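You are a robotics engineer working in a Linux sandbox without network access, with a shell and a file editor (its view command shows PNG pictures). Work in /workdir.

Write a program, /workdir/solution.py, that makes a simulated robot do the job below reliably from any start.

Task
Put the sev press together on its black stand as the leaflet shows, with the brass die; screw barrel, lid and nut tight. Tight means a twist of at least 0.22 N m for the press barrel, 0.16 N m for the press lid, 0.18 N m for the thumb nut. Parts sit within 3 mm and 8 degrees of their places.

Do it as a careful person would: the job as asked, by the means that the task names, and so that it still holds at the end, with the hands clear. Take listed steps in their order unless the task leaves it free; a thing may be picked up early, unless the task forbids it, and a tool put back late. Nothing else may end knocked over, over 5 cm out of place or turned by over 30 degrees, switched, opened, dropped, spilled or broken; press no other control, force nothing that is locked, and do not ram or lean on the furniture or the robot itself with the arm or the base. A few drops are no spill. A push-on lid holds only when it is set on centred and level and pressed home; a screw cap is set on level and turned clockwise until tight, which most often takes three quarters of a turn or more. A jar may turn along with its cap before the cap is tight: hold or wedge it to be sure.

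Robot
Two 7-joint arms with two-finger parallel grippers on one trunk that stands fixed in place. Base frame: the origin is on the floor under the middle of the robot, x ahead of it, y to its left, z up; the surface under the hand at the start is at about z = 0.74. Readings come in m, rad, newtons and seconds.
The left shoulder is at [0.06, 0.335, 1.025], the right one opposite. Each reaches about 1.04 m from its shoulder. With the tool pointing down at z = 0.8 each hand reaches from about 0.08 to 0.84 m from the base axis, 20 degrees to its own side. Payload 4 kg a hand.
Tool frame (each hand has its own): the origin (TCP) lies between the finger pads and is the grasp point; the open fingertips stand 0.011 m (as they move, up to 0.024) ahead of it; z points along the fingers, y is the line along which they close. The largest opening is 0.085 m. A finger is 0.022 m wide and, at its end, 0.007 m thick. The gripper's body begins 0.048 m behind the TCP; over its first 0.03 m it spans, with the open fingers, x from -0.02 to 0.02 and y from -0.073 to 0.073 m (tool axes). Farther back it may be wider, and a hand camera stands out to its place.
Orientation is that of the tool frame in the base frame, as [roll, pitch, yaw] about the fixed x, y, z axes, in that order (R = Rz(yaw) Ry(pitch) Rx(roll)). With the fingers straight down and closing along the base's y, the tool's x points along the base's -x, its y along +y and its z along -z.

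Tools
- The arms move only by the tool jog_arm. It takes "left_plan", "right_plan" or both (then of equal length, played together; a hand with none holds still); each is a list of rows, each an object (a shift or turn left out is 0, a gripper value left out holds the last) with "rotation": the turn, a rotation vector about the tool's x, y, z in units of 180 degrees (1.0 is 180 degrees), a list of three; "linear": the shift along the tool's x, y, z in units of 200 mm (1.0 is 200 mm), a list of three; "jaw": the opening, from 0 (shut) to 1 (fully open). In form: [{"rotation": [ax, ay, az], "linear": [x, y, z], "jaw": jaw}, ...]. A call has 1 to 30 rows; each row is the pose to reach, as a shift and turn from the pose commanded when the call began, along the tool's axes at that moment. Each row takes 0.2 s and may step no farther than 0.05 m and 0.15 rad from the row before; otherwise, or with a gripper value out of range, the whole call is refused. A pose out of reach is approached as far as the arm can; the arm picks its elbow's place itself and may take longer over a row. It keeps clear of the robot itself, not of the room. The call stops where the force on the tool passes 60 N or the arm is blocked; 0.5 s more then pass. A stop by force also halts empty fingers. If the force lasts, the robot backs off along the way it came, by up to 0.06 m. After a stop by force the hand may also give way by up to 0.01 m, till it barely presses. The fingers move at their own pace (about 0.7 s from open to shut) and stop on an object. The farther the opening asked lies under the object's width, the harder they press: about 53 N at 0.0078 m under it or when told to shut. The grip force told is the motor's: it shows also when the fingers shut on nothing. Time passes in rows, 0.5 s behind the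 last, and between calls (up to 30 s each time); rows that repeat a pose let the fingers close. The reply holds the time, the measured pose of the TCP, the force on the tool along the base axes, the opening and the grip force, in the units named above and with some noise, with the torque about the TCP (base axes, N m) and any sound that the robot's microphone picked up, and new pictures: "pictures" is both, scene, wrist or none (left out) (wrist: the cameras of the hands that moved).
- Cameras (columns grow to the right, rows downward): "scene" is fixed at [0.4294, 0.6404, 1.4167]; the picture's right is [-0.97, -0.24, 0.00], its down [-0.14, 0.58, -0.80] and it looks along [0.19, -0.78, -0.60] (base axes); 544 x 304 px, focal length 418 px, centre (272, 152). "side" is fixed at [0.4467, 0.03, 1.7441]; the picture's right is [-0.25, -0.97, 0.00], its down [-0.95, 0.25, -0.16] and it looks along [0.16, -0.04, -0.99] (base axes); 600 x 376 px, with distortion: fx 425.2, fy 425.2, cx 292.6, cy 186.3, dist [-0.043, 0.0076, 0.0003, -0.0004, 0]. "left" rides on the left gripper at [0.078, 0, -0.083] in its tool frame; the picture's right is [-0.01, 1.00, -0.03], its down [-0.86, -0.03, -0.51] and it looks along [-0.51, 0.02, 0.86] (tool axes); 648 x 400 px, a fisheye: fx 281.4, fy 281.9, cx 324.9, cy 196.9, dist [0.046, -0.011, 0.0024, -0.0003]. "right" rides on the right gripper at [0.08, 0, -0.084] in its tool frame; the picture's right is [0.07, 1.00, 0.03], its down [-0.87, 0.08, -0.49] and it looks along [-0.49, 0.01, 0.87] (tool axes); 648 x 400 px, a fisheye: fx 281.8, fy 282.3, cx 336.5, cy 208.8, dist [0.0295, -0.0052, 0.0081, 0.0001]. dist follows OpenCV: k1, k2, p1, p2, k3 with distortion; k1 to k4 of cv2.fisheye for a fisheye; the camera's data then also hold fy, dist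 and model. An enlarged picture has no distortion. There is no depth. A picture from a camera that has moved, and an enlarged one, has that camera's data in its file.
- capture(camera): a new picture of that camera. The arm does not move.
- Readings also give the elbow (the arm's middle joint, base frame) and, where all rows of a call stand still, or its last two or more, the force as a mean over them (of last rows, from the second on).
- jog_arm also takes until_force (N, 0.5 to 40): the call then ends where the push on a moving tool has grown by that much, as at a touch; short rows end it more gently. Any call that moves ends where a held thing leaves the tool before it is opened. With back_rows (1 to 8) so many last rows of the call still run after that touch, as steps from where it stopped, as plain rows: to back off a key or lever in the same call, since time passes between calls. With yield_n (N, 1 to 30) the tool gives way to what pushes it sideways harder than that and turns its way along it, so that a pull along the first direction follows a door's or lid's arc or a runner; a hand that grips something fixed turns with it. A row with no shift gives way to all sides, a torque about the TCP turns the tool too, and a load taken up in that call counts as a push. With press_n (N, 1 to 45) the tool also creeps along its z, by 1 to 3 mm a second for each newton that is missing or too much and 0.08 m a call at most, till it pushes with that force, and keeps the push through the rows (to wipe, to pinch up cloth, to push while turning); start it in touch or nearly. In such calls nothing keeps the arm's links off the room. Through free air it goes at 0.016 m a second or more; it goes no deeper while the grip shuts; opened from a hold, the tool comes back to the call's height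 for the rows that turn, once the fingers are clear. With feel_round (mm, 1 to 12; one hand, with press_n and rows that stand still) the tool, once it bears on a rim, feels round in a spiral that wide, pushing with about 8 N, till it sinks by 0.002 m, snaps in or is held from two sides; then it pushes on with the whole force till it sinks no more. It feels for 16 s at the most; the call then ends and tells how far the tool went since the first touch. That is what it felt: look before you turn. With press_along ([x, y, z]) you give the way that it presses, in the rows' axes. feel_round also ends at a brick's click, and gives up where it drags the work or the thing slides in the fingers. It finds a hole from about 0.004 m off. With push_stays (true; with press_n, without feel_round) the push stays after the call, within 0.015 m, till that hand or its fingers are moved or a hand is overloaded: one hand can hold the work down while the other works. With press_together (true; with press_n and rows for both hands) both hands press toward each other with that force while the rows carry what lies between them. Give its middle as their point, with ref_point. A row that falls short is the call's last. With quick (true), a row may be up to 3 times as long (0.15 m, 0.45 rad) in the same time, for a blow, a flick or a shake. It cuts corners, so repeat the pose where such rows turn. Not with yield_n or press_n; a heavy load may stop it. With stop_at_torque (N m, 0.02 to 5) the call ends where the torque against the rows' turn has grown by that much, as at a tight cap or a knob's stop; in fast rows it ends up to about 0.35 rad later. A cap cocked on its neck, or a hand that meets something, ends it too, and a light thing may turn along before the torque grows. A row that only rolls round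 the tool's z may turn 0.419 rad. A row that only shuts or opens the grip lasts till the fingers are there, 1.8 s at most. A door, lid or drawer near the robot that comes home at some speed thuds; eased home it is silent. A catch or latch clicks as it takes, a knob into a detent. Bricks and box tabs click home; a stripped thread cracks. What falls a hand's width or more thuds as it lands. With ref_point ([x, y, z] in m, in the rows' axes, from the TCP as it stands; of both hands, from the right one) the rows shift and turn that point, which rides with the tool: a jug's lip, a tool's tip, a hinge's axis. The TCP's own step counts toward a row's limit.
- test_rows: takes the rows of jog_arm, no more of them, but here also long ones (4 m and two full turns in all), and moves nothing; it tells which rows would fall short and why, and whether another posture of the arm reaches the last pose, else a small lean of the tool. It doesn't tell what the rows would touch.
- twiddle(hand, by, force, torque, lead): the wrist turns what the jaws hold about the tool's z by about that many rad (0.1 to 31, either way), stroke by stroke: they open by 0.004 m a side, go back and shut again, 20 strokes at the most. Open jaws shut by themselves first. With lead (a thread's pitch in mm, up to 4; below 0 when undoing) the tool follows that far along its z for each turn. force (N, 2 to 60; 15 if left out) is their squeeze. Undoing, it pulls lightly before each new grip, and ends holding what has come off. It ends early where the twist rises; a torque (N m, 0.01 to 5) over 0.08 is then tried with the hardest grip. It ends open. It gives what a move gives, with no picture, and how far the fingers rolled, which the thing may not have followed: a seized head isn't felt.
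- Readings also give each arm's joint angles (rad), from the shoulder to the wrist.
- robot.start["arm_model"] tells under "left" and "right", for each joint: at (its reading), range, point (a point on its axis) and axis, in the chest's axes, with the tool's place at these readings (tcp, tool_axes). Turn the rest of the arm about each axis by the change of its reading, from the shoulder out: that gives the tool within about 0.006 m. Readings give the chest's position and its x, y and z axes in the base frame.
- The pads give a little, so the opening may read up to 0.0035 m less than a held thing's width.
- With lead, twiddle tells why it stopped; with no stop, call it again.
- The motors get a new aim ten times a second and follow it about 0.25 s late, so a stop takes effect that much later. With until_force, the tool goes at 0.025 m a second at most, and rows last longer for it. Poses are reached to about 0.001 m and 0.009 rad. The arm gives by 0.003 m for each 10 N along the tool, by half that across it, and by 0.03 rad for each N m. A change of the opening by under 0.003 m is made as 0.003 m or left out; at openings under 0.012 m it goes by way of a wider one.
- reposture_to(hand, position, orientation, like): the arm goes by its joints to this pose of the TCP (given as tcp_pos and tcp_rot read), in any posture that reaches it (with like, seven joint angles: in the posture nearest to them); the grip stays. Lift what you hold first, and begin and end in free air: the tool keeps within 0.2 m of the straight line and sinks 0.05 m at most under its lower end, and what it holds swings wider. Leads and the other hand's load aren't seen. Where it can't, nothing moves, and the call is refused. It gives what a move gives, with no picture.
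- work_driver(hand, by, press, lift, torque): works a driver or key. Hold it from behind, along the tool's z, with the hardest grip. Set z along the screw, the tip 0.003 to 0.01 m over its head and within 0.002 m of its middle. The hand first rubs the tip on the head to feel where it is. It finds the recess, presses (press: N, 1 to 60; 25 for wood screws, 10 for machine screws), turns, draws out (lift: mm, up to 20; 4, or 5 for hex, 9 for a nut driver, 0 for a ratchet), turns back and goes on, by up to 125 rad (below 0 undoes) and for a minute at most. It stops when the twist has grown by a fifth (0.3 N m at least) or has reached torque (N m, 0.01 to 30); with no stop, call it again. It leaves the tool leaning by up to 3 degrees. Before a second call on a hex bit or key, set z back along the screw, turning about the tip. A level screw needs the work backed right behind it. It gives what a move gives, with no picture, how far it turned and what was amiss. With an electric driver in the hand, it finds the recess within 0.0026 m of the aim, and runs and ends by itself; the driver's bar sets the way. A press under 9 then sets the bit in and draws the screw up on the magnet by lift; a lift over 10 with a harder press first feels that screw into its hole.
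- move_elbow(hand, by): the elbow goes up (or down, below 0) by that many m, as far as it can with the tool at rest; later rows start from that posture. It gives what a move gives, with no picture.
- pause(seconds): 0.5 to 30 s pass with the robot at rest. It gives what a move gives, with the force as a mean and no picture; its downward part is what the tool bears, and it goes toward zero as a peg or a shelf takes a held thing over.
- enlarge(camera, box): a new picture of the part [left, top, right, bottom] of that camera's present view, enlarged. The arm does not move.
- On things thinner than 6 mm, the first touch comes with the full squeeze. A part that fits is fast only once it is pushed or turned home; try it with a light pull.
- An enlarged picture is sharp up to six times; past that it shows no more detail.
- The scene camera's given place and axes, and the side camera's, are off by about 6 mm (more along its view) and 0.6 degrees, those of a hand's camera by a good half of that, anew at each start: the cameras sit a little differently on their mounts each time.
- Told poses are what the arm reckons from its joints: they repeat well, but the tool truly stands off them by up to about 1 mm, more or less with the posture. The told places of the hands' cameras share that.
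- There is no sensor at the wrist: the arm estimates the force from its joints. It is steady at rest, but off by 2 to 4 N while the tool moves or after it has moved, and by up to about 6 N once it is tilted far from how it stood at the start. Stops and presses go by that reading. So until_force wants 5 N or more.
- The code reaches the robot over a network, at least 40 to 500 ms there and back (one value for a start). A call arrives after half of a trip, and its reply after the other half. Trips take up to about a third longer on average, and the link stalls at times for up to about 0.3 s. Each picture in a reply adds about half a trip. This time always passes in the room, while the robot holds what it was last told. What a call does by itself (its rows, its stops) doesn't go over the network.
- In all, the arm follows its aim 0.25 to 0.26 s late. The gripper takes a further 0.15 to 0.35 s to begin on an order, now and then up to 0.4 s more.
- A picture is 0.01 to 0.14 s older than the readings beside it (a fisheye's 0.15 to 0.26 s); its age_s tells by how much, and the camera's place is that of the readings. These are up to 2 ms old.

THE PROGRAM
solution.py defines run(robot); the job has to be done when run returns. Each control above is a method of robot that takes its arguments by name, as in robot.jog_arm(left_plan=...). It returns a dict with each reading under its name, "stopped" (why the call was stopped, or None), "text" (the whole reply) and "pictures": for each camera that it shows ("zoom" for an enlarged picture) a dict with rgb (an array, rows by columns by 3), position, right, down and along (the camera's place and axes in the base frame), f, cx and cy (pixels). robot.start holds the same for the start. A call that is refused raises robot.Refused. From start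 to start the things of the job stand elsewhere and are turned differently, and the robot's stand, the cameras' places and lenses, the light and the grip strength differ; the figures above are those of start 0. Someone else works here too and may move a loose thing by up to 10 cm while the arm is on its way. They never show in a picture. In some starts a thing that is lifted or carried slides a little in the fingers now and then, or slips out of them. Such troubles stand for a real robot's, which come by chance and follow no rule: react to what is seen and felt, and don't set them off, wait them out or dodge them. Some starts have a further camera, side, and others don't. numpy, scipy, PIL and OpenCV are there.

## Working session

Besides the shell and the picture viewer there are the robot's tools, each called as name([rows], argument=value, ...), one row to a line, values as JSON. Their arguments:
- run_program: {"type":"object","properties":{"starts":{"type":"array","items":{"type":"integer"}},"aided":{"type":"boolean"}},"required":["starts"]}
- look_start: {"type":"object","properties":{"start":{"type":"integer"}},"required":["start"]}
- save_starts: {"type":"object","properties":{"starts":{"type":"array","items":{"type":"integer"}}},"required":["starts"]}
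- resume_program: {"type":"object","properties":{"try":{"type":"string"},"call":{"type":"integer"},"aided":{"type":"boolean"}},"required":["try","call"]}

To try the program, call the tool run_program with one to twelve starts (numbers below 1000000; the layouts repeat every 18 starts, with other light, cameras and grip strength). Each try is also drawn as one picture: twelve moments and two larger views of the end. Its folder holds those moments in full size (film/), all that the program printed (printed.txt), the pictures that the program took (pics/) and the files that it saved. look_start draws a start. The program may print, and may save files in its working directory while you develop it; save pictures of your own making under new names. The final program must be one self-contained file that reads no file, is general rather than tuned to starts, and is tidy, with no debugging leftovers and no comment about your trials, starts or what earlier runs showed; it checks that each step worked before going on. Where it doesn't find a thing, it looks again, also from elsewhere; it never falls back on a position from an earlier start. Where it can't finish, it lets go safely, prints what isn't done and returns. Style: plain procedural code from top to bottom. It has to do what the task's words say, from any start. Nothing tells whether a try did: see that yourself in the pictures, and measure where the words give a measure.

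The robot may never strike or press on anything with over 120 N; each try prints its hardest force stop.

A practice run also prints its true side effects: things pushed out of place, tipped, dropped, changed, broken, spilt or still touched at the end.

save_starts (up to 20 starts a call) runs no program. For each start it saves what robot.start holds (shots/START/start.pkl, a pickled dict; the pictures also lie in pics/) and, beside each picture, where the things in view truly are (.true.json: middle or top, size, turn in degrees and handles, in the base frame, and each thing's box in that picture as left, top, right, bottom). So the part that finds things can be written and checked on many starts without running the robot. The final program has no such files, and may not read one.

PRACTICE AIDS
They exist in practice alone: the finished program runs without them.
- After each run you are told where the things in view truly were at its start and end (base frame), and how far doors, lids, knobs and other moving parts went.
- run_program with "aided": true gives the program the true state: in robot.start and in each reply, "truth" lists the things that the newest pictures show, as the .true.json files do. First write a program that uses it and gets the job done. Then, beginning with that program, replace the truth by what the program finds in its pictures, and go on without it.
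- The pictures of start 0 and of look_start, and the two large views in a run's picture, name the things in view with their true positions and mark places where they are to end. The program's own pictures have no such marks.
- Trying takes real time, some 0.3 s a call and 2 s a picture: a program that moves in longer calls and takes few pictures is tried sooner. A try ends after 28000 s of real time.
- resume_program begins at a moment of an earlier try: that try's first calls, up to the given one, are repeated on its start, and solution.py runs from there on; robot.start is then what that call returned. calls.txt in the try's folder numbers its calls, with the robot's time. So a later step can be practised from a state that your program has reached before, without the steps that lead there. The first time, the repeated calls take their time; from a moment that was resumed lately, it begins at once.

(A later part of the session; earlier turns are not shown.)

```bash
cd /workdir && cat src/c_shapes.py src/d_room.py src/e_find.py
```

```text
# ---------------------------------------------------------------- shapes, and fitting them to pictures
# Round things are given by their section: (radius, height above the foot) in mm.

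SECTIONS = {
    "neck": [(18.9, 0), (26.2, 3.2)],
    "die": [(0, 0), (22.5, 0), (22.5, 11), (19.8, 11), (19.8, 2), (0, 2)],
    "ring": [(23.4, 0), (26.7, 0), (26.7, 8), (23.4, 8)],
    "barrel": [(28, 0), (30.4, -0.4), (30.4, 20.8), (25.4, 24.8), (25.4, 118.6), (22.5, 118.2), (22.5, 19), (28, 19)],
    "plunger": [(0, 0), (21.6, 0), (21.6, 10.5), (5.9, 10.5), (5.9, 125), (4, 126), (4, 154), (3, 156), (0, 156)],
    "stud": [(0, 143), (4, 143), (4, 154.5), (3, 156), (0, 156)],
    "lid": [(26, 0), (29.4, 0), (29.4, 18), (6.7, 18), (6.7, 14), (26, 14)],
    "buffer": [(6.6, 0.5), (12.9, 0.4), (12.9, 13.6), (6.6, 13.5)],
    "washer": [(4.7, 0), (11.9, 0), (11.9, 2), (4.7, 2)],
    "nut": [(5, 0.2), (13.8, 0.6), (13.8, 11.4), (5, 11.8)],
}
# Other things are given by chains of straight edges, in mm. The pads are in the tool's frame.
CHAINS = {
    "handle": [[(11, 60, 14), (-11, 60, 14), (-11, -60, 14), (11, -60, 14), (11, 60, 14)],
               [(4.7, 4.7, 18), (-4.7, 4.7, 18), (-4.7, -4.7, 18), (4.7, -4.7, 18), (4.7, 4.7, 18)]],
    "handle on edge": [[(7, 60, 0), (7, 60, 18), (7, -60, 18), (7, -60, 0), (7, 60, 0)]],
    "rest": [[(20, 20, 3), (-20, 20, 3), (-20, -20, 3), (20, -20, 3), (20, 20, 3)],
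             [(12, 3.8, 14), (17.6, 3.8, 14), (17.6, -3.8, 14), (12, -3.8, 14)],
             [(-12, 3.8, 14), (-17.6, 3.8, 14), (-17.6, -3.8, 14), (-12, -3.8, 14)]],
    "plate": [[(54, 69, 8), (-54, 69, 8), (-54, -69, 8), (54, -69, 8), (54, 69, 8)]],
    "pads": [np.multiply(chain, [1, side, 1]) for side in (1, -1) for chain in (
        [(11, 42.6, -26.2), (11, 49.4, -26.2), (11, 49.4, 11)], [(9.8, 42.6, 9.4), (9.8, 49.4, 9.4)],
        [(11, 42.6, 11), (-11, 42.6, 11), (-11, 42.6, -26.2)])],
}
NECK = 0.079   # from the table up to the ledge in the neck
LOOSE = [0.004, 0.004, 0.004, 0.001, 0.001, 0.05]


def height_of(name):
    return max(corner[-1] for corner in SECTIONS.get(name) or CHAINS[name][-1]) / 1000


def outline(name, eye):
    """Points on those edges of a thing that show from the eye, and the edges' directions (its own frame)."""
    points, directions = [], []
    chains = CHAINS.get(name, [])
    if name == "handle" and abs(eye[0]) > 1.2 * abs(eye[2]):
        chains = np.multiply(CHAINS["handle on edge"], [np.sign(eye[0]), 1, 1])
    for chain in chains:
        for start, end in zip(np.array(chain[:-1]) / 1000, np.array(chain[1:]) / 1000):
            share = np.linspace(0.15, 0.85, 10 + int(np.linalg.norm(end - start) / 0.005))[:, None]
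            points.append(start + share * (end - start))
            directions.append((end - start) / np.linalg.norm(end - start) + 0 * share)
    if points:
        return np.vstack(points), np.vstack(directions)
    section = np.array(SECTIONS[name]) / 1000
    for (radius, height), (next_radius, next_height) in zip(section, np.roll(section, -1, 0)):
        if radius == 0:
            continue
        angle = np.linspace(0, 2 * np.pi, 24 + int(radius * 1200), endpoint=False)
        points.append(np.column_stack([radius * np.cos(angle), radius * np.sin(angle), height + 0 * angle]))
        directions.append(np.column_stack([-np.sin(angle), np.cos(angle), 0 * angle]))
        if radius == next_radius and next_height > height + 0.01 and np.hypot(*eye[:2]) > max(2 * radius, 0.3 * abs(eye[2])):
            for sign in (1, -1):
                side = toward(np.arctan2(eye[1], eye[0]) + sign * np.arccos(radius / np.hypot(*eye[:2])))
                heights = np.arange(height + 0.002, next_height - 0.001, 0.003)[:, None]
                points.append(radius * side + heights * UP)
                directions.append(UP + 0 * heights)
    points, directions = np.vstack(points), np.vstack(directions)
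    solid = cv2.fillPoly(np.zeros((900, 200), np.uint8), [np.round(section * 5000 + [0, 50]).astype(np.int32)], 255)
    rays = (eye - points) / np.linalg.norm(eye - points, axis=1)[:, None]
    ways = points[:, None] + rays[:, None] * np.arange(0.001, 0.12, 0.001)[:, None]
    cells = np.dstack([np.hypot(ways[..., 0], ways[..., 1]), ways[..., 2]]) * 5000 + [0, 50]
    shown = read_at(cv2.erode(solid, None), cells).max(1) < 128
    return points[shown], directions[shown]


def outline_in(view, name, place, turn):
    """A thing's outline in a view: points in its own frame, their pixels, and the edges' normals there."""
    own, directions = outline(name, turn.T @ (view.eye - place))
    pixels = project(view, place + own @ turn.T)
    along = project(view, place + (own + directions * 1e-4) @ turn.T) - pixels
    normals = along[:, ::-1] * [1, -1] / (np.linalg.norm(along, axis=1)[:, None] + 1e-12)
    clear = read_at(view.clear, pixels[None])[0] > 0.5
    return own[clear], pixels[clear], normals[clear]


def edge_scores(view, name, place, turn, shifts, blur=0.0):
    """How well a thing's outline lies on the edges of a view (0 to 1), for each of some shifts."""
    own, _, normals = outline_in(view, name, place, turn)
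    if len(own) < 12:
        return np.zeros(len(shifts))
    size = round(blur * view.lens["f"] / np.linalg.norm(place - view.eye))
    if size not in view.edges:
        crest = view.slope / (cv2.dilate(view.slope, disc(2)) + 1e-9)
        view.edges[size] = cv2.GaussianBlur(view.edges[0] * crest[..., None] ** 2, (0, 0), size)
    seen = read_at(view.edges[size], project(view, place + own @ turn.T + np.asarray(shifts)[:, None]))
    doubled = np.column_stack([normals[:, 0] ** 2 - normals[:, 1] ** 2, 2 * normals[:, 0] * normals[:, 1]])
    return (seen * doubled).sum(2).mean(1)


def level_shifts(reach, spacing):
    ticks = np.arange(-round(reach / spacing), round(reach / spacing) + 1) * spacing
    return np.array([[x, y, 0] for x in ticks for y in ticks if np.hypot(x, y) <= reach * 1.01])


def nearest_edges(view, name, place, turn, window):
    """For each point of an outline, the strongest edge close by: point, pixel, normal and weight (1/px)."""
    own, pixels, normals = outline_in(view, name, place, turn)
    if not len(own):
        return own, pixels, normals, np.zeros(0)
    per_metre = view.lens["f"] / np.linalg.norm(place + own @ turn.T - view.eye, axis=1)
    share = np.linspace(-1, 1, 41)
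    probes = pixels[:, None] + normals[:, None] * (np.maximum(window * per_metre, 1.5)[:, None] * share)[..., None]
    across = read_at(view.du, probes) * normals[:, None, :1] + read_at(view.dv, probes) * normals[:, None, 1:]
    strength = np.linalg.norm(across, axis=2) * TONE_STEP / view.grain
    peaks = (strength == ndimage.maximum_filter1d(strength, 3, axis=1)) & (abs(share) < 1)
    merit = peaks * strength / (strength + 8) * np.exp(-share ** 2)
    rows, best = np.arange(len(own)), merit.argmax(1)
    weights = np.clip((strength * peaks)[rows, best] / 6 - 0.3, 0, 1)
    return own, probes[rows, best], normals, weights / np.maximum(per_metre * window / 4, 0.3)


def score_of(views, name, place, turn):
    """How well a thing fits some views. Views from different postures may disagree a little."""
    leeway = level_shifts(0.0015 * (np.linalg.norm(views[0].eye - views[-1].eye) > 0.01), 0.00025)
    shown = np.array([len(outline_in(view, name, place, turn)[0]) for view in views])
    whole = sum(len(outline(name, turn.T @ (view.eye - place))[0]) for view in views)
    scores = [edge_scores(view, name, place, turn, leeway @ view.axes.T).max() for view in views]
    return shown @ scores / max(shown.sum(), whole / 2)


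def fit_shape(views, name, place, turn, slack, frame, windows):
    """Fits a thing's place and axes to the edges; slack is how far each shift and turn may well be off."""
    middle = UP * height_of(name) / 2

    def moved(change):
        new_turn = Rotation.from_rotvec(frame @ (change[3:] * slack[3:])).as_matrix() @ turn
        return place + frame @ (change[:3] * slack[:3]) + (turn - new_turn) @ middle, new_turn

    def misfit(change, found):
        new_place, new_turn = moved(change)
        off = np.concatenate([((project(view, new_place + own @ new_turn.T) - pixels) * normals).sum(1) * weights
                              for view, (own, pixels, normals, weights) in zip(views, found)])
        return np.r_[0.4 * np.sign(off) * np.sqrt(np.log1p(off ** 2)), change]

    change = np.zeros(6)
    for window in windows:
        found = [nearest_edges(view, name, *moved(change), window) for view in views]
        change = least_squares(misfit, change, args=(found,), max_nfev=15).x
    place, turn = moved(change)
    return SimpleNamespace(name=name, place=place, turn=turn, score=score_of(views, name, place, turn))


def locate(views, name, place, turn, reach, slack, twists=(0,), depth=0.0, frame=LEVEL, seeds=4):
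    """Searches for a thing along a frame's x and y, round its z, and in depth, and fits it."""
    spacing = np.clip(reach / 10, 0.0004, 0.0018)
    sight = (views[0].eye - place) / np.linalg.norm(views[0].eye - place)
    shifts = np.vstack([level_shifts(reach, spacing) @ frame.T + sight * rise
                        for rise in np.arange(-depth, depth + 1e-6, 0.004)])
    middle = turn[:, 2] * height_of(name) / 2
    tries = [(place + middle - twist @ middle, twist @ turn)
             for twist in Rotation.from_rotvec(np.outer(twists, frame[:, 2])).as_matrix()]
    scores = np.array([sum(edge_scores(view, name, *start, shifts, spacing / 2) for view in views) for start in tries])
    fits = []
    for _ in range(seeds):
        which, shift = np.unravel_index(scores.argmax(), scores.shape)
        fits.append(fit_shape(views, name, tries[which][0] + shifts[shift], tries[which][1], np.array(slack), frame,
                              (spacing + 0.0008, 0.001, 0.0006)))
        scores[:, np.linalg.norm(np.cross(shifts - shifts[shift], sight), axis=1) < 1.6 * spacing] = -np.inf
    return max(fits, key=lambda fit: fit.score)


# ---------------------------------------------------------------- room for the hands

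CELL = 0.002
CORNER = np.array([0.1, -0.7])
GRID = np.dstack([*np.meshgrid(CORNER[0] + CELL * np.arange(520), CORNER[1] + CELL * np.arange(760), indexing="ij"),
                  np.zeros((520, 760))])
COARSE = GRID[2::5, 2::5]
PATCH = GRID[:101, :101] - GRID[50, 50]
LEVELS = np.array([2, 11, 19, 28, 40, 52, 61, 72, 85, 110, 135, 160, 180, 200, 220, 235, 250, 900]) / 1000


def tip(gap):
    """How far the fingertips stand ahead of the TCP."""
    return np.interp(gap, [0, 0.025, 0.045, 0.06, 0.07, 0.085], [0.024, 0.0233, 0.0214, 0.0184, 0.0158, 0.0105])


def finger_boxes(gap):
    """Boxes round the fingers and the palm: half the width in x, then the ranges of y and z."""
    end, inner = tip(gap), gap / 2
    boxes = [(0.011, inner, inner + 0.007, end - 0.038, end),
             (0.008, inner + 0.007, inner + 0.015, end - 0.045, end - 0.018),
             (0.019, inner + 0.002, inner + 0.031, end - 0.062, end - 0.042),
             (0.019, inner * 0.6, inner * 0.5 + 0.05, -0.062, end - 0.062),
             (0.02, 0, 0.064 + gap * 0.1, -0.085, -0.052)]
    return boxes + [(x, -y1, -y0, z0, z1) for x, y0, y1, z0, z1 in boxes]


def box_points(x0, x1, y0, y1, z0, z1, spacing):
    ticks = [np.linspace(low, high, int((high - low) / spacing) + 2) for low, high in ((x0, x1), (y0, y1), (z0, z1))]
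    points = np.stack(np.meshgrid(*ticks, indexing="ij"), -1)
    skin = np.ones(points.shape[:3], bool)
    skin[1:-1, 1:-1, 1:-1] = False
    return points[skin]


def tube_points(radius, z0, z1, spacing):
    angle, z = np.meshgrid(np.arange(0, 2 * np.pi, spacing / radius), np.linspace(z0, z1, int((z1 - z0) / spacing) + 2))
    return np.stack([radius * np.cos(angle), radius * np.sin(angle), z], -1).reshape(-1, 3)


def hand_points(gap):
    """Points on the fingers, the wrist and the cameras, in the tool's frame."""
    fingers = [box_points(-box[0], *box, 0.009 if box[4] > -0.01 else 0.016) for box in finger_boxes(gap)]
    return np.vstack(fingers + [tube_points(0.041, -0.14, -0.08, 0.02), tube_points(0.048, -0.36, -0.14, 0.03),
                                box_points(0.066, 0.105, -0.018, 0.018, -0.118, -0.075, 0.02),
                                box_points(-0.061, -0.04, -0.03, 0.03, -0.125, -0.074, 0.02),
                                box_points(0.04, 0.085, -0.047, 0.047, -0.19, -0.135, 0.03)])


def body_points(name):
    """Points on a part, in its own frame."""
    if name == "handle":
        return box_points(-0.011, 0.011, -0.06, 0.06, 0, 0.018, 0.012)
    section = np.array(SECTIONS[name]) / 1000
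    return np.vstack([tube_points(max(radius, next_radius), height, next_height, 0.012)
                      for (radius, height), (next_radius, next_height) in zip(section, section[1:]) if next_height > height])


def fine(coarse):
    return cv2.resize(coarse.astype(np.float32), GRID.shape[1::-1])


def outside(offsets, size, twist, radius=None):
    """How far some offsets from its middle lie outside a rectangle with round corners."""
    radius = radius or min(size) / 2
    beyond = np.maximum(abs(offsets @ spin(twist))[..., :2] - np.array(size) / 2 + radius, 0)
    return np.hypot(beyond[..., 0], beyond[..., 1]) - radius


def off_plate(points):
    return outside(points - S.stand, (0.138, 0.108), S.long_side, 0.001)


def carve(views):
    """How high things may be at the most: no bare table shows through them in any view."""
    heights, solid = np.zeros(GRID.shape[:2]), np.ones(GRID.shape[:2], bool)
    for low, high in zip(LEVELS, LEVELS[1:]):
        for view in views:
            solid &= read_at(view.bare * view.clear, fine(project(view, COARSE + UP * (S.table + low)))) < 0.5
        heights[solid] = high
    return heights


def press_blocks(built):
    """The stand and the parts on it as upright blocks, by name."""
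    def block(size, bottom, top, along=0, across=0, twist=S.long_side):
        centre = S.stand + spin(twist) @ [along, across, 0] / 1000
        return SimpleNamespace(centre=centre, shape=(np.divide(size, 1000), twist, 0.001 * (size[0] != size[1])),
                               bottom=bottom / 1000, top=top / 1000)

    ahead = -27 * np.sign(np.sin(S.long_side))
    blocks = {"front": block((138, 54), 0, 8, across=-ahead), "back": block((138, 54), 0, 8, across=ahead),
              "bridge": block((122, 28), 61, 71), "disc": block((74, 74), 61, 71), "neck": block((54, 54), 71, 84),
              "leg": block((10, 28), 0, 71, along=56), "other leg": block((10, 28), 0, 71, along=-56),
              "barrel": block((60, 60), 71, 190), "plunger": block((14, 14), 190, 247), "lid": block((60, 60), 178, 196),
              "buffer": block((26, 26), 196, 210), "handle": block((124, 24), 215, 233, twist=S.handle)}
    return {name: value for name, value in blocks.items() if name in built or name not in PARTS}


def map_room(built, without=None, hollow=False):
    """Maps how far each place is from the things at each level. Only a hollow map has room under the bridge."""
    heights = S.heights * (off_plate(GRID) > 0.01)
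    if without:
        heights *= off_part(without) > (0.028 if on_rest(without) else 0.016)
        solid = cv2.morphologyEx((heights > 0).astype(np.uint8), cv2.MORPH_OPEN, disc(3))
        heights *= solid | (off_part(without) > 0.035)   # slivers beside it are its own shadow
    rows = np.arange(len(heights))[:, None] * CELL
    behind_bare = rows - np.maximum.accumulate(np.where(heights == 0, rows, -9), axis=0)
    heights = np.minimum(heights, 0.03 + 1.8 * behind_bare) * (behind_bare < 9)   # the leaflets lean back
    heights[off_walls(GRID) < 0.07] = LEVELS[-1]
    for part in S.lying.values():
        if not without or part.name != without.name:
            off, top = off_part(part), part.stance[1] + min(part.stance[1], height_of(part.name) / 2 + 0.02)
            if part.name == "plunger" and part.stance[0] == 0:
                off += 0.013
            heights = np.maximum(heights, top * (off < 0))
    free = heights <= LEVELS[:-1, None, None]
    for block in press_blocks(built).values():
        free[(LEVELS[:-1] < block.top) & (LEVELS[1:] > block.bottom * hollow)] &= outside(GRID - block.centre, *block.shape) > 0
    S.room = np.dstack([cv2.distanceTransform(level.astype(np.uint8), cv2.DIST_L2, 5) * CELL for level in free])


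def placed(pose, points):
    return pose[:3] + points @ axes(*pose[3:]).T


def room_at(points):
    """How far some points are from the things on the table."""
    rows, columns = np.clip(np.round((points[:, :2] - CORNER) / CELL), 0, np.array(GRID.shape[:2]) - 1).astype(int).T
    heights = np.maximum(points[:, 2:] - S.table, LEVELS[0])
    return np.hypot(S.room[rows, columns], heights - np.clip(heights, LEVELS[:-1], LEVELS[1:])).min()


def clearance(pose, points):
    return room_at(placed(pose, points))


def route(hand, start, goal, points, low=False):
    """Row poses for a way that goes up, across and down, no higher than the things between ask for."""
    way = np.array([start] + steps(start, [goal], 0.03))
    if low:
        way[:, 2] = np.where(np.hypot(*(way[:, :3] - S.stand).T[:2]) < 0.13, way[:, 2].max(), way[:, 2].min())
    for pose in way:
        pose[2] += max(S.table + 0.035 - placed(pose, points)[:, 2].min(), 0)
        while clearance(within_reach(hand, pose), points) < 0.02 and pose[2] < S.table + 0.42:
            pose[2] += 0.01
    heights = ndimage.maximum_filter1d(way[:, 2], 3)
    way[:, 2] = np.minimum(np.maximum.accumulate(heights), np.maximum.accumulate(heights[::-1])[::-1])
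    return steps(start, [within_reach(hand, pose) for pose in steps(start, [*way, goal])[:-1]] + [goal, goal])


def riding(hand, gap):
    """Points on a hand and on what it holds."""
    hold = S.holds.get(hand)
    return np.vstack([hand_points(gap), hold.points]) if hold else hand_points(gap)


def travel(hand, goal, gap=None):
    """Goes to a pose, over whatever lies between. A load is kept low over the table, and the elbow up."""
    start, points = pose_of(hand), riding(hand, max(gap or 0, gap_of(hand)))
    way = route(hand, start, goal, points, low=hand in S.holds)
    if hand in S.holds and not can_follow(hand, way):
        way = route(hand, start, goal, points)
    for leg in np.array_split(way, 1 if hand in S.holds else 1 + int(np.linalg.norm((goal - start)[3:]) / 0.8)):
        if play({hand: leg}, gap)["stopped"]:
            raise Trouble(f"the {hand} arm was stopped on its way: {S.read['stopped']}")
        if elbow_out(hand) > 0.07:
            raise_elbow(hand)
    # After a stop, the pose that the robot holds to may differ from the one that was read then.
    if np.linalg.norm(tool(hand)[0] - goal[:3]) > 0.002 or abs(tool(hand)[1] - axes(*goal[3:])).max() > 0.014:
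        note("SHORT", (tool(hand)[0] - goal[:3]) * 1000, np.abs(tool(hand)[1] - axes(*goal[3:])).max())
        S.aim[hand] = tool(hand)
        move(hand, goal, goal)
        if np.linalg.norm(tool(hand)[0] - goal[:3]) > 0.03:
            raise Trouble(f"the {hand} arm fell short of its goal")


def at_rest(hand):
    return np.linalg.norm(pose_of(hand) - rest_pose(hand)) < 0.01


def park(hand, afresh=False):
    """Takes a hand out of the way, and untwists its arm if need be."""
    if afresh or not at_rest(hand):
        if play({hand: route(hand, pose_of(hand), rest_pose(hand), riding(hand, gap_of(hand)))})["stopped"]:
            raise Trouble(f"the {hand} arm was stopped on its way back: {S.read['stopped']}")
        joints = S.read[hand + "_joint angles"]
        twisted = abs(joints[0]) > 1.9 or max(abs(joints[4]), abs(joints[6])) > 1.4 or min(joints[1], joints[5]) < 0
        if afresh or twisted or not -0.15 < elbow_out(hand) < 0.03:
            straighten(hand)


# ---------------------------------------------------------------- finding things

SURVEY_SHIFTS = [(0, 0), (-0.08, 0.02), (0.03, 0.08)]


def survey(shift):
    """Both hands look down on the table from four places each."""
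    for hand in HANDS:
        park(hand)
    views = []
    for x, y in ((0.5, 0.31), (0.69, 0.11), (0.69, 0.3), (0.5, 0.11)):
        ways = {}
        for hand, across in zip(HANDS, (y, y - 0.38)):
            pose = np.array([x + shift[0], S.middle + across + shift[1], S.table + 0.31, 0, 0.4, 0])
            ways[hand] = steps(pose_of(hand), [within_reach(hand, pose)] * 2)
        reply = play(ways, FULL_GAP, pictures="wrist")
        if reply["stopped"]:
            raise Trouble("the arms were stopped while looking: " + reply["stopped"])
        views += [wide_view(hand, reply) for hand in HANDS]
    for view in views:
        mark_table(view)
    return views


def from_above(views, rate, height):
    """A map of the table with a rating of the colours seen at some height, steep views counting most."""
    total, weights = 0, 1e-9
    points = COARSE + UP * (S.table + height)
    for view in views:
        pixels = fine(project(view, points))
        steep = (view.eye[2] - points[..., 2]) / np.linalg.norm(view.eye - points, axis=2)
        weight = read_at(view.clear, pixels) * fine(steep ** 12)
        total, weights = total + weight * read_at(rate(view), pixels), weights + weight
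    return (total / weights).astype(np.float32)


def peaks(image, spacing, count):
    """The places of the highest peaks of a map."""
    rows, columns = np.nonzero((image == cv2.dilate(image, disc(spacing / CELL))) & (image > 0.02))
    order = np.argsort(-image[rows, columns])[:count]
    return GRID[rows[order], columns[order]] + UP * S.table


def steepest(views, point, count):
    """The views that look most nearly straight down on a point, with no finger in the way."""
    patch = point + level_shifts(0.02, 0.01)[None]
    clear = [view for view in views if read_at(view.clear, project(view, patch)).mean() > 0.9]
    return sorted(clear, key=lambda view: np.linalg.norm(view.eye - point))[:count]


def ramp(value, low, high):
    return np.clip((value - low) / (high - low), 0, 1)


def black(view):
    light, red, yellow = cv2.split(view.colour)
    return ramp(light, -0.3, -0.55) * ramp(np.hypot(red, yellow), 0.35, 0.2)


def find_stand(views):
    """The middle of the stand's neck and the heading of the stand's long side, or None."""
    dark = from_above(views, black, 0.008)
    rating = 1.8 * cv2.blur(dark, (55, 55)) - 1.8 * cv2.blur(dark, (95, 95))
    found = []
    for spot in peaks(rating, 0.06, 3):
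        near = steepest(views, spot + UP * NECK, 4)
        if len(near) > 1:
            found += [(locate(near, "neck", spot + UP * (NECK + rise), LEVEL, 0.018, LOOSE), near)
                      for rise in (-0.012, -0.006, 0, 0.006, 0.012)]
    if not found:
        return None
    neck, near = max(found, key=lambda fit: fit[0].score)
    plate = locate(near, "plate", neck.place - UP * NECK, LEVEL, 0.01, LOOSE, np.arange(-1.57, 1.57, 0.04))
    note("stand", neck.place, neck.score, plate.score)
    return (neck.place, twist_of(plate.turn) + QUARTER) if min(neck.score, plate.score) > 0.3 else None


def fit_mount(pad_view, neck_views, neck):
    """How a camera really sits on its hand, and where the neck is for that arm; None if they don't show."""
    still = [0.004, 0.004, 0.01, 0.003, 0.003, 0.003]
    slack = np.array([0.004, 0.003, 0.006, 0.006, 0.006, 0.006])
    pad_view.clear[:] = 1

    def misfit(values, found):
        out = [values[:6]]
        for view, (own, pixels, normals, weights) in found:
            points = view.tool[0] + own @ view.tool[1].T if view is pad_view else neck + values[6:] / 1000 + own
            off = project(view, points, mounted(view, values[:6] * slack)) - pixels
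            out.append((off * normals).sum(1) * weights * (0.5 if view is pad_view else 0.25))
        return np.concatenate(out)

    values = np.zeros(9)
    for reach, depth in ((0.014, 0.024), (0.003, 0)):
        pads = locate([pad_view], "pads", *pad_view.tool, reach, still, depth=depth)
        necks = [locate([view], "neck", neck + values[6:] / 1000, LEVEL, reach, still, depth=depth) for view in neck_views]
        least = max(0.85 * max(fit.score for fit in necks), 0.5)
        note("mount scores", np.array([fit.score for fit in [pads] + necks]))
        found = [(view, nearest_edges(view, fit.name, fit.place, fit.turn, 0.0006))
                 for view, fit in zip([pad_view] + neck_views, [pads] + necks) if fit.score > (0.5 if fit is pads else least)]
        if len(found) < 4:
            return None
        values = least_squares(misfit, values, args=(found,), loss="soft_l1").x
        for view in [pad_view] + neck_views:
            view.eye, view.axes = mounted(view, values[:6] * slack)
    return values[:6] * slack, neck + values[6:] / 1000
```

```bash
cd /workdir && cat src/f_parts.py
```

```text
# ---------------------------------------------------------------- finding the parts

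def brass(view):
    _, red, yellow = cv2.split(view.colour)
    return ramp(yellow - abs(red), 0.03, 0.2)


def reddish(view):
    _, red, yellow = cv2.split(view.colour)
    return ramp(red - 0.6 * abs(yellow), 0.04, 0.14)


def grey(view):
    light, red, yellow = cv2.split(view.colour)
    return ramp(light, -0.8, -0.5) * ramp(np.hypot(red, np.maximum(yellow, -0.5 * yellow)), 0.22, 0.11)


def plain(view):
    return grey(view) * ramp(view.colour[..., 0], -0.6, -0.3) * (1 - view.bare)


# For each part: its colour, and the ways it may rest, the usual one first. Such a stance is the
# tilt about the part's y, the height of its middle, and its size seen from above along x and y.
ON_REST = (0, 0.015, 0.024, 0.024)
LOOKS = {
    "die": (brass, [(0, 0.0055, 0.045, 0.045), (np.pi, 0.0055, 0.045, 0.045), (QUARTER, 0.0225, 0.014, 0.045)]),
    "ring": (reddish, [(0, 0.004, 0.056, 0.056)]),
    "barrel": (plain, [(1.625, 0.0283, 0.125, 0.056), (0, 0.0595, 0.062, 0.062)]),
    "plunger": (plain, [(0, 0.078, 0.044, 0.044), (1.69, 0.0133, 0.16, 0.018)]),
    "lid": (brass, [(0, 0.009, 0.059, 0.059), (np.pi, 0.009, 0.059, 0.059), (QUARTER, 0.0294, 0.02, 0.059)]),
    "buffer": (black, [(0, 0.007, 0.026, 0.026), (QUARTER, 0.0129, 0.016, 0.026)]),
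    "handle": (reddish, [(0, 0.009, 0.024, 0.122), (QUARTER, 0.011, 0.02, 0.122)]),
    "washer": (grey, [ON_REST, (0, 0.001, 0.024, 0.024)]),
    "nut": (brass, [(0, 0.006, 0.028, 0.028), (QUARTER, 0.0137, 0.014, 0.028)]),
}
ALL_ROUND = np.linspace(0, 2 * np.pi, 29, endpoint=False)
HALF_ROUND = np.arange(0, np.pi, 0.03)


def middle_of(part):
    return part.place + part.turn[:, 2] * height_of(part.name) / 2


def span_of(name):
    return max(LOOKS[name][1][0][2:])


def margin_of(name):
    """How much to show round a part in a close view. Seen too closely, the nut's knurl drowns its outline."""
    return 0.036 if name == "nut" else 0.016


def twist_of(turn):
    return np.arctan2(-turn[0, 1], turn[1, 1])


def off_part(part):
    return outside(GRID - middle_of(part), part.stance[2:], twist_of(part.turn))


def on_rest(part):
    return part.stance == ON_REST


def colour_share(views, part):
    """How much of a part's outline has the colour that it should have."""
    shares = []
    for view in views:
        pixels = outline_in(view, part.name, part.place, part.turn)[1]
        millimetre = view.lens["f"] / np.linalg.norm(part.place - view.eye) / 1000
        rating = cv2.dilate(LOOKS[part.name][0](view), disc(max(0.7 * millimetre, 1.5)))
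        shares.append(read_at(rating, pixels[None]).mean() if len(pixels) else 0)
    return np.mean(shares)


def leaning_stances(name):
    """The ways a part may lie when it is propped on something."""
    long = height_of(name) > 0.1
    last = max(QUARTER, *(stance[0] for stance in LOOKS[name][1]))
    for tilt in np.arange(1, 2.2, 0.1) if long else np.arange(0.1, last, 0.22):
        points = (body_points(name) - UP * height_of(name) / 2) @ tilted(tilt).T
        yield (tilt, 0.002 - points[:, 2].min(), *np.ptp(points[:, :2], axis=0))


def floor_under(point):
    return np.r_[point[:2], S.table + 0.008 * (off_plate(point) < 0)]


def fit_stance(views, name, stance, spot, twists, seeds=3, reach=0.013):
    """Fits a part that rests on a spot or near it."""
    turn = tilted(stance[0])
    askew = 0.06 if off_plate(spot) < max(stance[2:]) / 2 or spot[2] > S.table or stance not in LOOKS[name][1] else 0.003
    part = locate(views, name, spot + UP * stance[1] - turn[:, 2] * height_of(name) / 2, turn, reach,
                  [0.004, 0.004, 0.0007 + 0.04 * askew, askew, askew, 0.05], twists if stance[2] != stance[3] else [0], seeds=seeds)
    part.stance, part.floor = stance, spot[2]
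    return part


def both_ways(twist, count, step):
    """Some twists round a given one and round its opposite."""
    return np.add.outer([twist, twist + np.pi], (np.arange(count) - count // 2) * step).ravel()


def rims(views, radius, height):
    """A map of how well a circle shows at some height, in the two views that show it best."""
    x, y = PATCH[..., 0], PATCH[..., 1]
    band = abs(np.hypot(x, y) - radius) < 0.6 * CELL
    circle, maps = band / band.sum() * np.exp(2j * np.arctan2(y, x)), []
    for view in views:
        pixels = fine(project(view, COARSE + UP * (S.table + height)))
        along_x, along_y = np.gradient(read_at(view.colour, pixels)[..., 0])
        edges = (along_x + 1j * along_y) ** 2
        edges *= read_at(view.clear, pixels) / (abs(edges) + (4 * view.grain) ** 2)
        maps.append(cv2.dilate(cv2.filter2D(edges.real, -1, circle.real) + cv2.filter2D(edges.imag, -1, circle.imag), None))
    return cv2.GaussianBlur(np.sort(maps, 0)[-2:].mean(0), (0, 0), 0.7)


def blobs(seen, size, twist):
    """A map of how well a patch of some size stands out from what is round it."""
    off = outside(PATCH, size, twist)
    body, surround = off < 0, abs(off - 0.007) < 0.004
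    return cv2.filter2D(seen, -1, body / body.sum() - surround / surround.sum())


def candidates(views, name, stance, breadth=1.0, rise=0.0):
    """Things that may be this part in this stance, on a stretch of table round the stand or on a low thing there."""
    colour, (_, height, *size) = LOOKS[name][0], stance
    taken = (S.heights > 0).astype(np.uint8)
    large = cv2.morphologyEx(taken * (off_plate(GRID) > 0), cv2.MORPH_OPEN, np.ones((85, 85)))
    twists = np.arange(0, np.pi, 0.1) if size[0] != size[1] else [0]
    rating, best_twist = 0, np.zeros(taken.shape)
    if name == "washer":   # bare steel may be just as grey as the table
        rating = rims(views, size[0] / 2, rise + height)
    else:
        seen = from_above(views, colour, rise + (height if height < 0.07 else 0.01)) * (taken > large)
        for twist in twists:
            blob = blobs(seen, size, twist)
            best_twist[blob > rating] = twist
            rating = np.maximum(rating, blob)
    found = []
    count = (4 if len(twists) > 1 else 7) * (2 if colour in (plain, grey) else 1)
    handy = outside(GRID - [S.stand[0] - 0.06, S.stand[1], 0], (0.72, breadth), 0, 0.1) < 0
    for spot in peaks(rating * (handy > cv2.dilate(large, disc(6))), 0.025, count):
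        row, column = np.round((spot[:2] - CORNER) / CELL).astype(int)
        near = steepest(views, spot, 4)
        if near and all(apart(spot, decoy) > 0.012 for decoy in S.decoys[name]):
            part = fit_stance(near, name, stance, floor_under(spot) + UP * rise, both_ways(best_twist[row, column], 5, 0.07),
                              reach=max(0.013, max(size) / 4))
            part.merit = part.score * ramp(colour_share(near, part), 0.4, 0.9)
            found += [part] * int(part.merit > 0.08)
    return sorted(found, key=lambda part: -part.merit)


def blocks_over(floor):
    return [block for block in press_blocks(S.built).values() if block.top > floor - S.table + 0.01]


def blank_blocks(views, blocks):
    for block in blocks:
        patch = block.centre + PATCH[outside(PATCH, *block.shape) < 0.0015]
        for view in views:
            blank(view, np.vstack([patch + UP * max(block.bottom, 0.025), patch + UP * block.top]))
    return views


def look_round(shift):
    """Surveys the table anew, with the tall parts that still lie on it."""
    views = blank_blocks(survey(shift), blocks_over(S.table))
    S.heights = carve(views)
    S.walls = GRID[0, (S.heights == 0).sum(0) > 20, 1][[0, -1]]
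    S.lying = {name: part for name in ("barrel", "plunger") if name not in S.built
               for part in candidates(views, name, LOOKS[name][1][0])[:1]}
    map_room(S.built)
    return views


def hidden_share(point, eye, blocks):
    """How much of what lies round a point is hidden from an eye by some blocks."""
    rays = point + level_shifts(0.015, 0.0075)[:, None] + np.linspace(0.02, 0.8, 50)[:, None] * (eye - point)
    heights, hidden = rays[..., 2] - S.table, np.zeros(len(rays), bool)
    for block in blocks:
        hidden |= ((outside(rays - block.centre, *block.shape) < 0) & (block.bottom < heights) & (heights < block.top)).any(1)
    return hidden.mean()


def look_closely(hand, point, radius, distance, blocks=()):
    """Two enlarged pictures of a point, from above and at a slant, or from lower down where blocks are in the way."""
    views, points = [], hand_points(FULL_GAP)
    steep = [(0, 0, 0.5), (0, 0, 0.3), (0, 0, 0.1)]
    slanted = [(-0.5, 0, 0.7), (-0.4, 0, 0.45), (0, 0.45, 0.5), (0, -0.45, 0.5), (0.2, 0.4, 0.15), (0.2, -0.4, 0.15)]
    low = [viewpoint(hand, point + spin(heading) @ [ahead, 0, height], heading, lean)
           for ahead, height, lean in ((-0.16, 0.24, 0.7), (-0.22, 0.2, 0.9))
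           for heading in bearing(hand, point) + np.array([0, 0.5, -0.5, 1, -1, 1.5, -1.5, 2, -2])]
    for choices in (steep, slanted):
        poses = [viewpoint(hand, point + spin(heading) @ [ahead, aside, 1] * distance, heading, lean)
                 for heading in bearing(hand, point) + SIDE[hand] * np.array([0, 0.7]) for ahead, aside, lean in choices] + low
        costs = []
        for rank, pose in enumerate(poses):
            eye = placed(pose, camera_on(hand))
            costs.append(0.05 * rank + min(strain(hand, pose), 6) + min(crowding(clearance(pose, points) - 0.01), 50)
                         + 8 * hidden_share(point, eye, blocks)
                         + 20 * any(np.linalg.norm(eye - view.eye) < 0.25 * distance for view in views))
        best = [poses[rank] for rank in np.argsort(costs)[:12] if costs[rank] < min(costs) + 10]
        travel(hand, next((pose for pose in best if can_follow(hand, route(hand, pose_of(hand), pose, points))), best[0]), FULL_GAP)
        views.append(close_view(hand, point, radius))
    return blank_blocks(views, blocks)


def look_at_spot(spot, radius):
    """Two close views of a spot where a part may rest."""
    hand = "left" if spot[1] > 0 else "right"
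    park(OTHER[hand])
    height = 0.42 if apart(spot, S.stand) < 0.2 and S.built else 0.34
    return look_closely(hand, spot + UP * 0.01, radius, S.table + height - spot[2] - 0.01, blocks_over(spot[2]))


def inspect(guess):
    """Looks closely at what may be a part. Returns the part in the stance that fits best."""
    name, spot, twist = guess.name, np.r_[middle_of(guess)[:2], guess.floor], twist_of(guess.turn)
    views = look_at_spot(spot, max(*guess.stance[2:], height_of(name)) / 2 + 0.025)
    for view in views:
        view.colour, view.bare = colour_against(view, S.table_tone[view.hand]), 0

    def fitted(stance, twists, seeds):
        fit = fit_stance(views, name, stance, spot, twists, seeds)
        if span_of(name) < 0.05:   # other things have the same outline as the small parts
            fit.score *= ramp(colour_share(views, fit), 0.15, 0.4)
        return fit

    def worth(fit):
        return (fit.score - 0.3) * sum(len(outline_in(view, name, fit.place, fit.turn)[0]) for view in views)

    fits = [fitted(stance, both_ways(twist, 9, 0.03) if stance == guess.stance else ALL_ROUND, 3) for stance in LOOKS[name][1]]
    part = max(fits, key=worth)
    if part.stance[0] == QUARTER:   # on its side, a part looks much the same either way round
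        part = max(part, fitted(part.stance, [twist_of(part.turn) + np.pi], 3), key=lambda fit: fit.score)
    if on_rest(part):
        rest = locate(views, "rest", part.place - UP * 0.014, LEVEL, 0.006, LOOSE, HALF_ROUND)
        part.turn, part.score = rest.turn, min(part.score, rest.score + 0.35)
        note("rest", rest.score)
    note("inspect", name, np.array([fit.score for fit in fits]), part.stance[0], middle_of(part), twist_of(part.turn), colour_share(views, part))
    if part.score < PARTS[name].sure + 0.2 * (name == "ring"):   # a propped ring fits fairly well as a flat one
        twists = both_ways(twist, 11, 0.05) if max(guess.stance[2:]) > 0.1 else ALL_ROUND
        propped = max((fitted(stance, twists, 2) for stance in leaning_stances(name)), key=worth)
        note("leaning", propped.score, worth(propped) / worth(part), np.arccos(propped.turn[2, 2]), middle_of(propped))
        if worth(propped) > worth(part) * (1 if part.score < PARTS[name].sure else 1.12):
            return propped
    return part


def on_block(name, block):
    """What looks most like a part that has fallen on a block of the stand or the press."""
    top, offsets = block.centre + UP * block.top, level_shifts(0.08, 0.018)
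    views = look_at_spot(top, max(block.shape[0]) / 2 + 0.025)
    fits = [fit_stance(views, name, stance, top + offset, ALL_ROUND, 1)
            for offset in offsets[outside(offsets, *block.shape) < 0.005] for stance in LOOKS[name][1] if stance != ON_REST]
    return max(fits, key=lambda fit: fit.score)


def guesses(name, views, usual, breadth):
    """Things that may be a part, the likeliest first. The wider searches are made only once they are needed."""
    yield from usual[:1]
    others = usual + [part for stance in LOOKS[name][1][1:] for part in candidates(views, name, stance, breadth)]
    others.sort(key=lambda part: -part.merit)
    yield from others[:3]
    flat = next(stance for stance in LOOKS[name][1] if stance != ON_REST)
    raised = [part for rise in (0.011, 0.018) for part in candidates(views, name, flat, breadth, rise)]
    yield from sorted(raised, key=lambda part: -part.merit)[:2]
    for key, block in press_blocks(S.built).items():
        if key in ("front", "back", "bridge", "lid", "handle") and height_of(name) < 0.1:
            yield on_block(name, block)
    yield from others[3:8]


def find(name):
    for shift, breadth in zip(SURVEY_SHIFTS, (1.0, 1.0, 1.3)):
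        views = look_round(shift)
        usual, tried = candidates(views, name, LOOKS[name][1][0], breadth), []
        usual.sort(key=lambda part: name == "nut" and apart(part.place, S.nut) > 0.012)
        for guess in guesses(name, views, usual, breadth):
            note("guess", name, guess.stance[0], middle_of(guess), guess.score)
            if any(np.linalg.norm(middle_of(guess) - middle) < 0.012 for middle in tried):
                continue
            tried.append(middle_of(guess))
            part = inspect(guess)
            if part.score > PARTS[name].sure:
                S.decoys[name] += [middle_of(other) for other in usual if apart(other.place, part.place) > 0.12]
                return part
    raise Lost(f"the {name} is nowhere to be seen")
```

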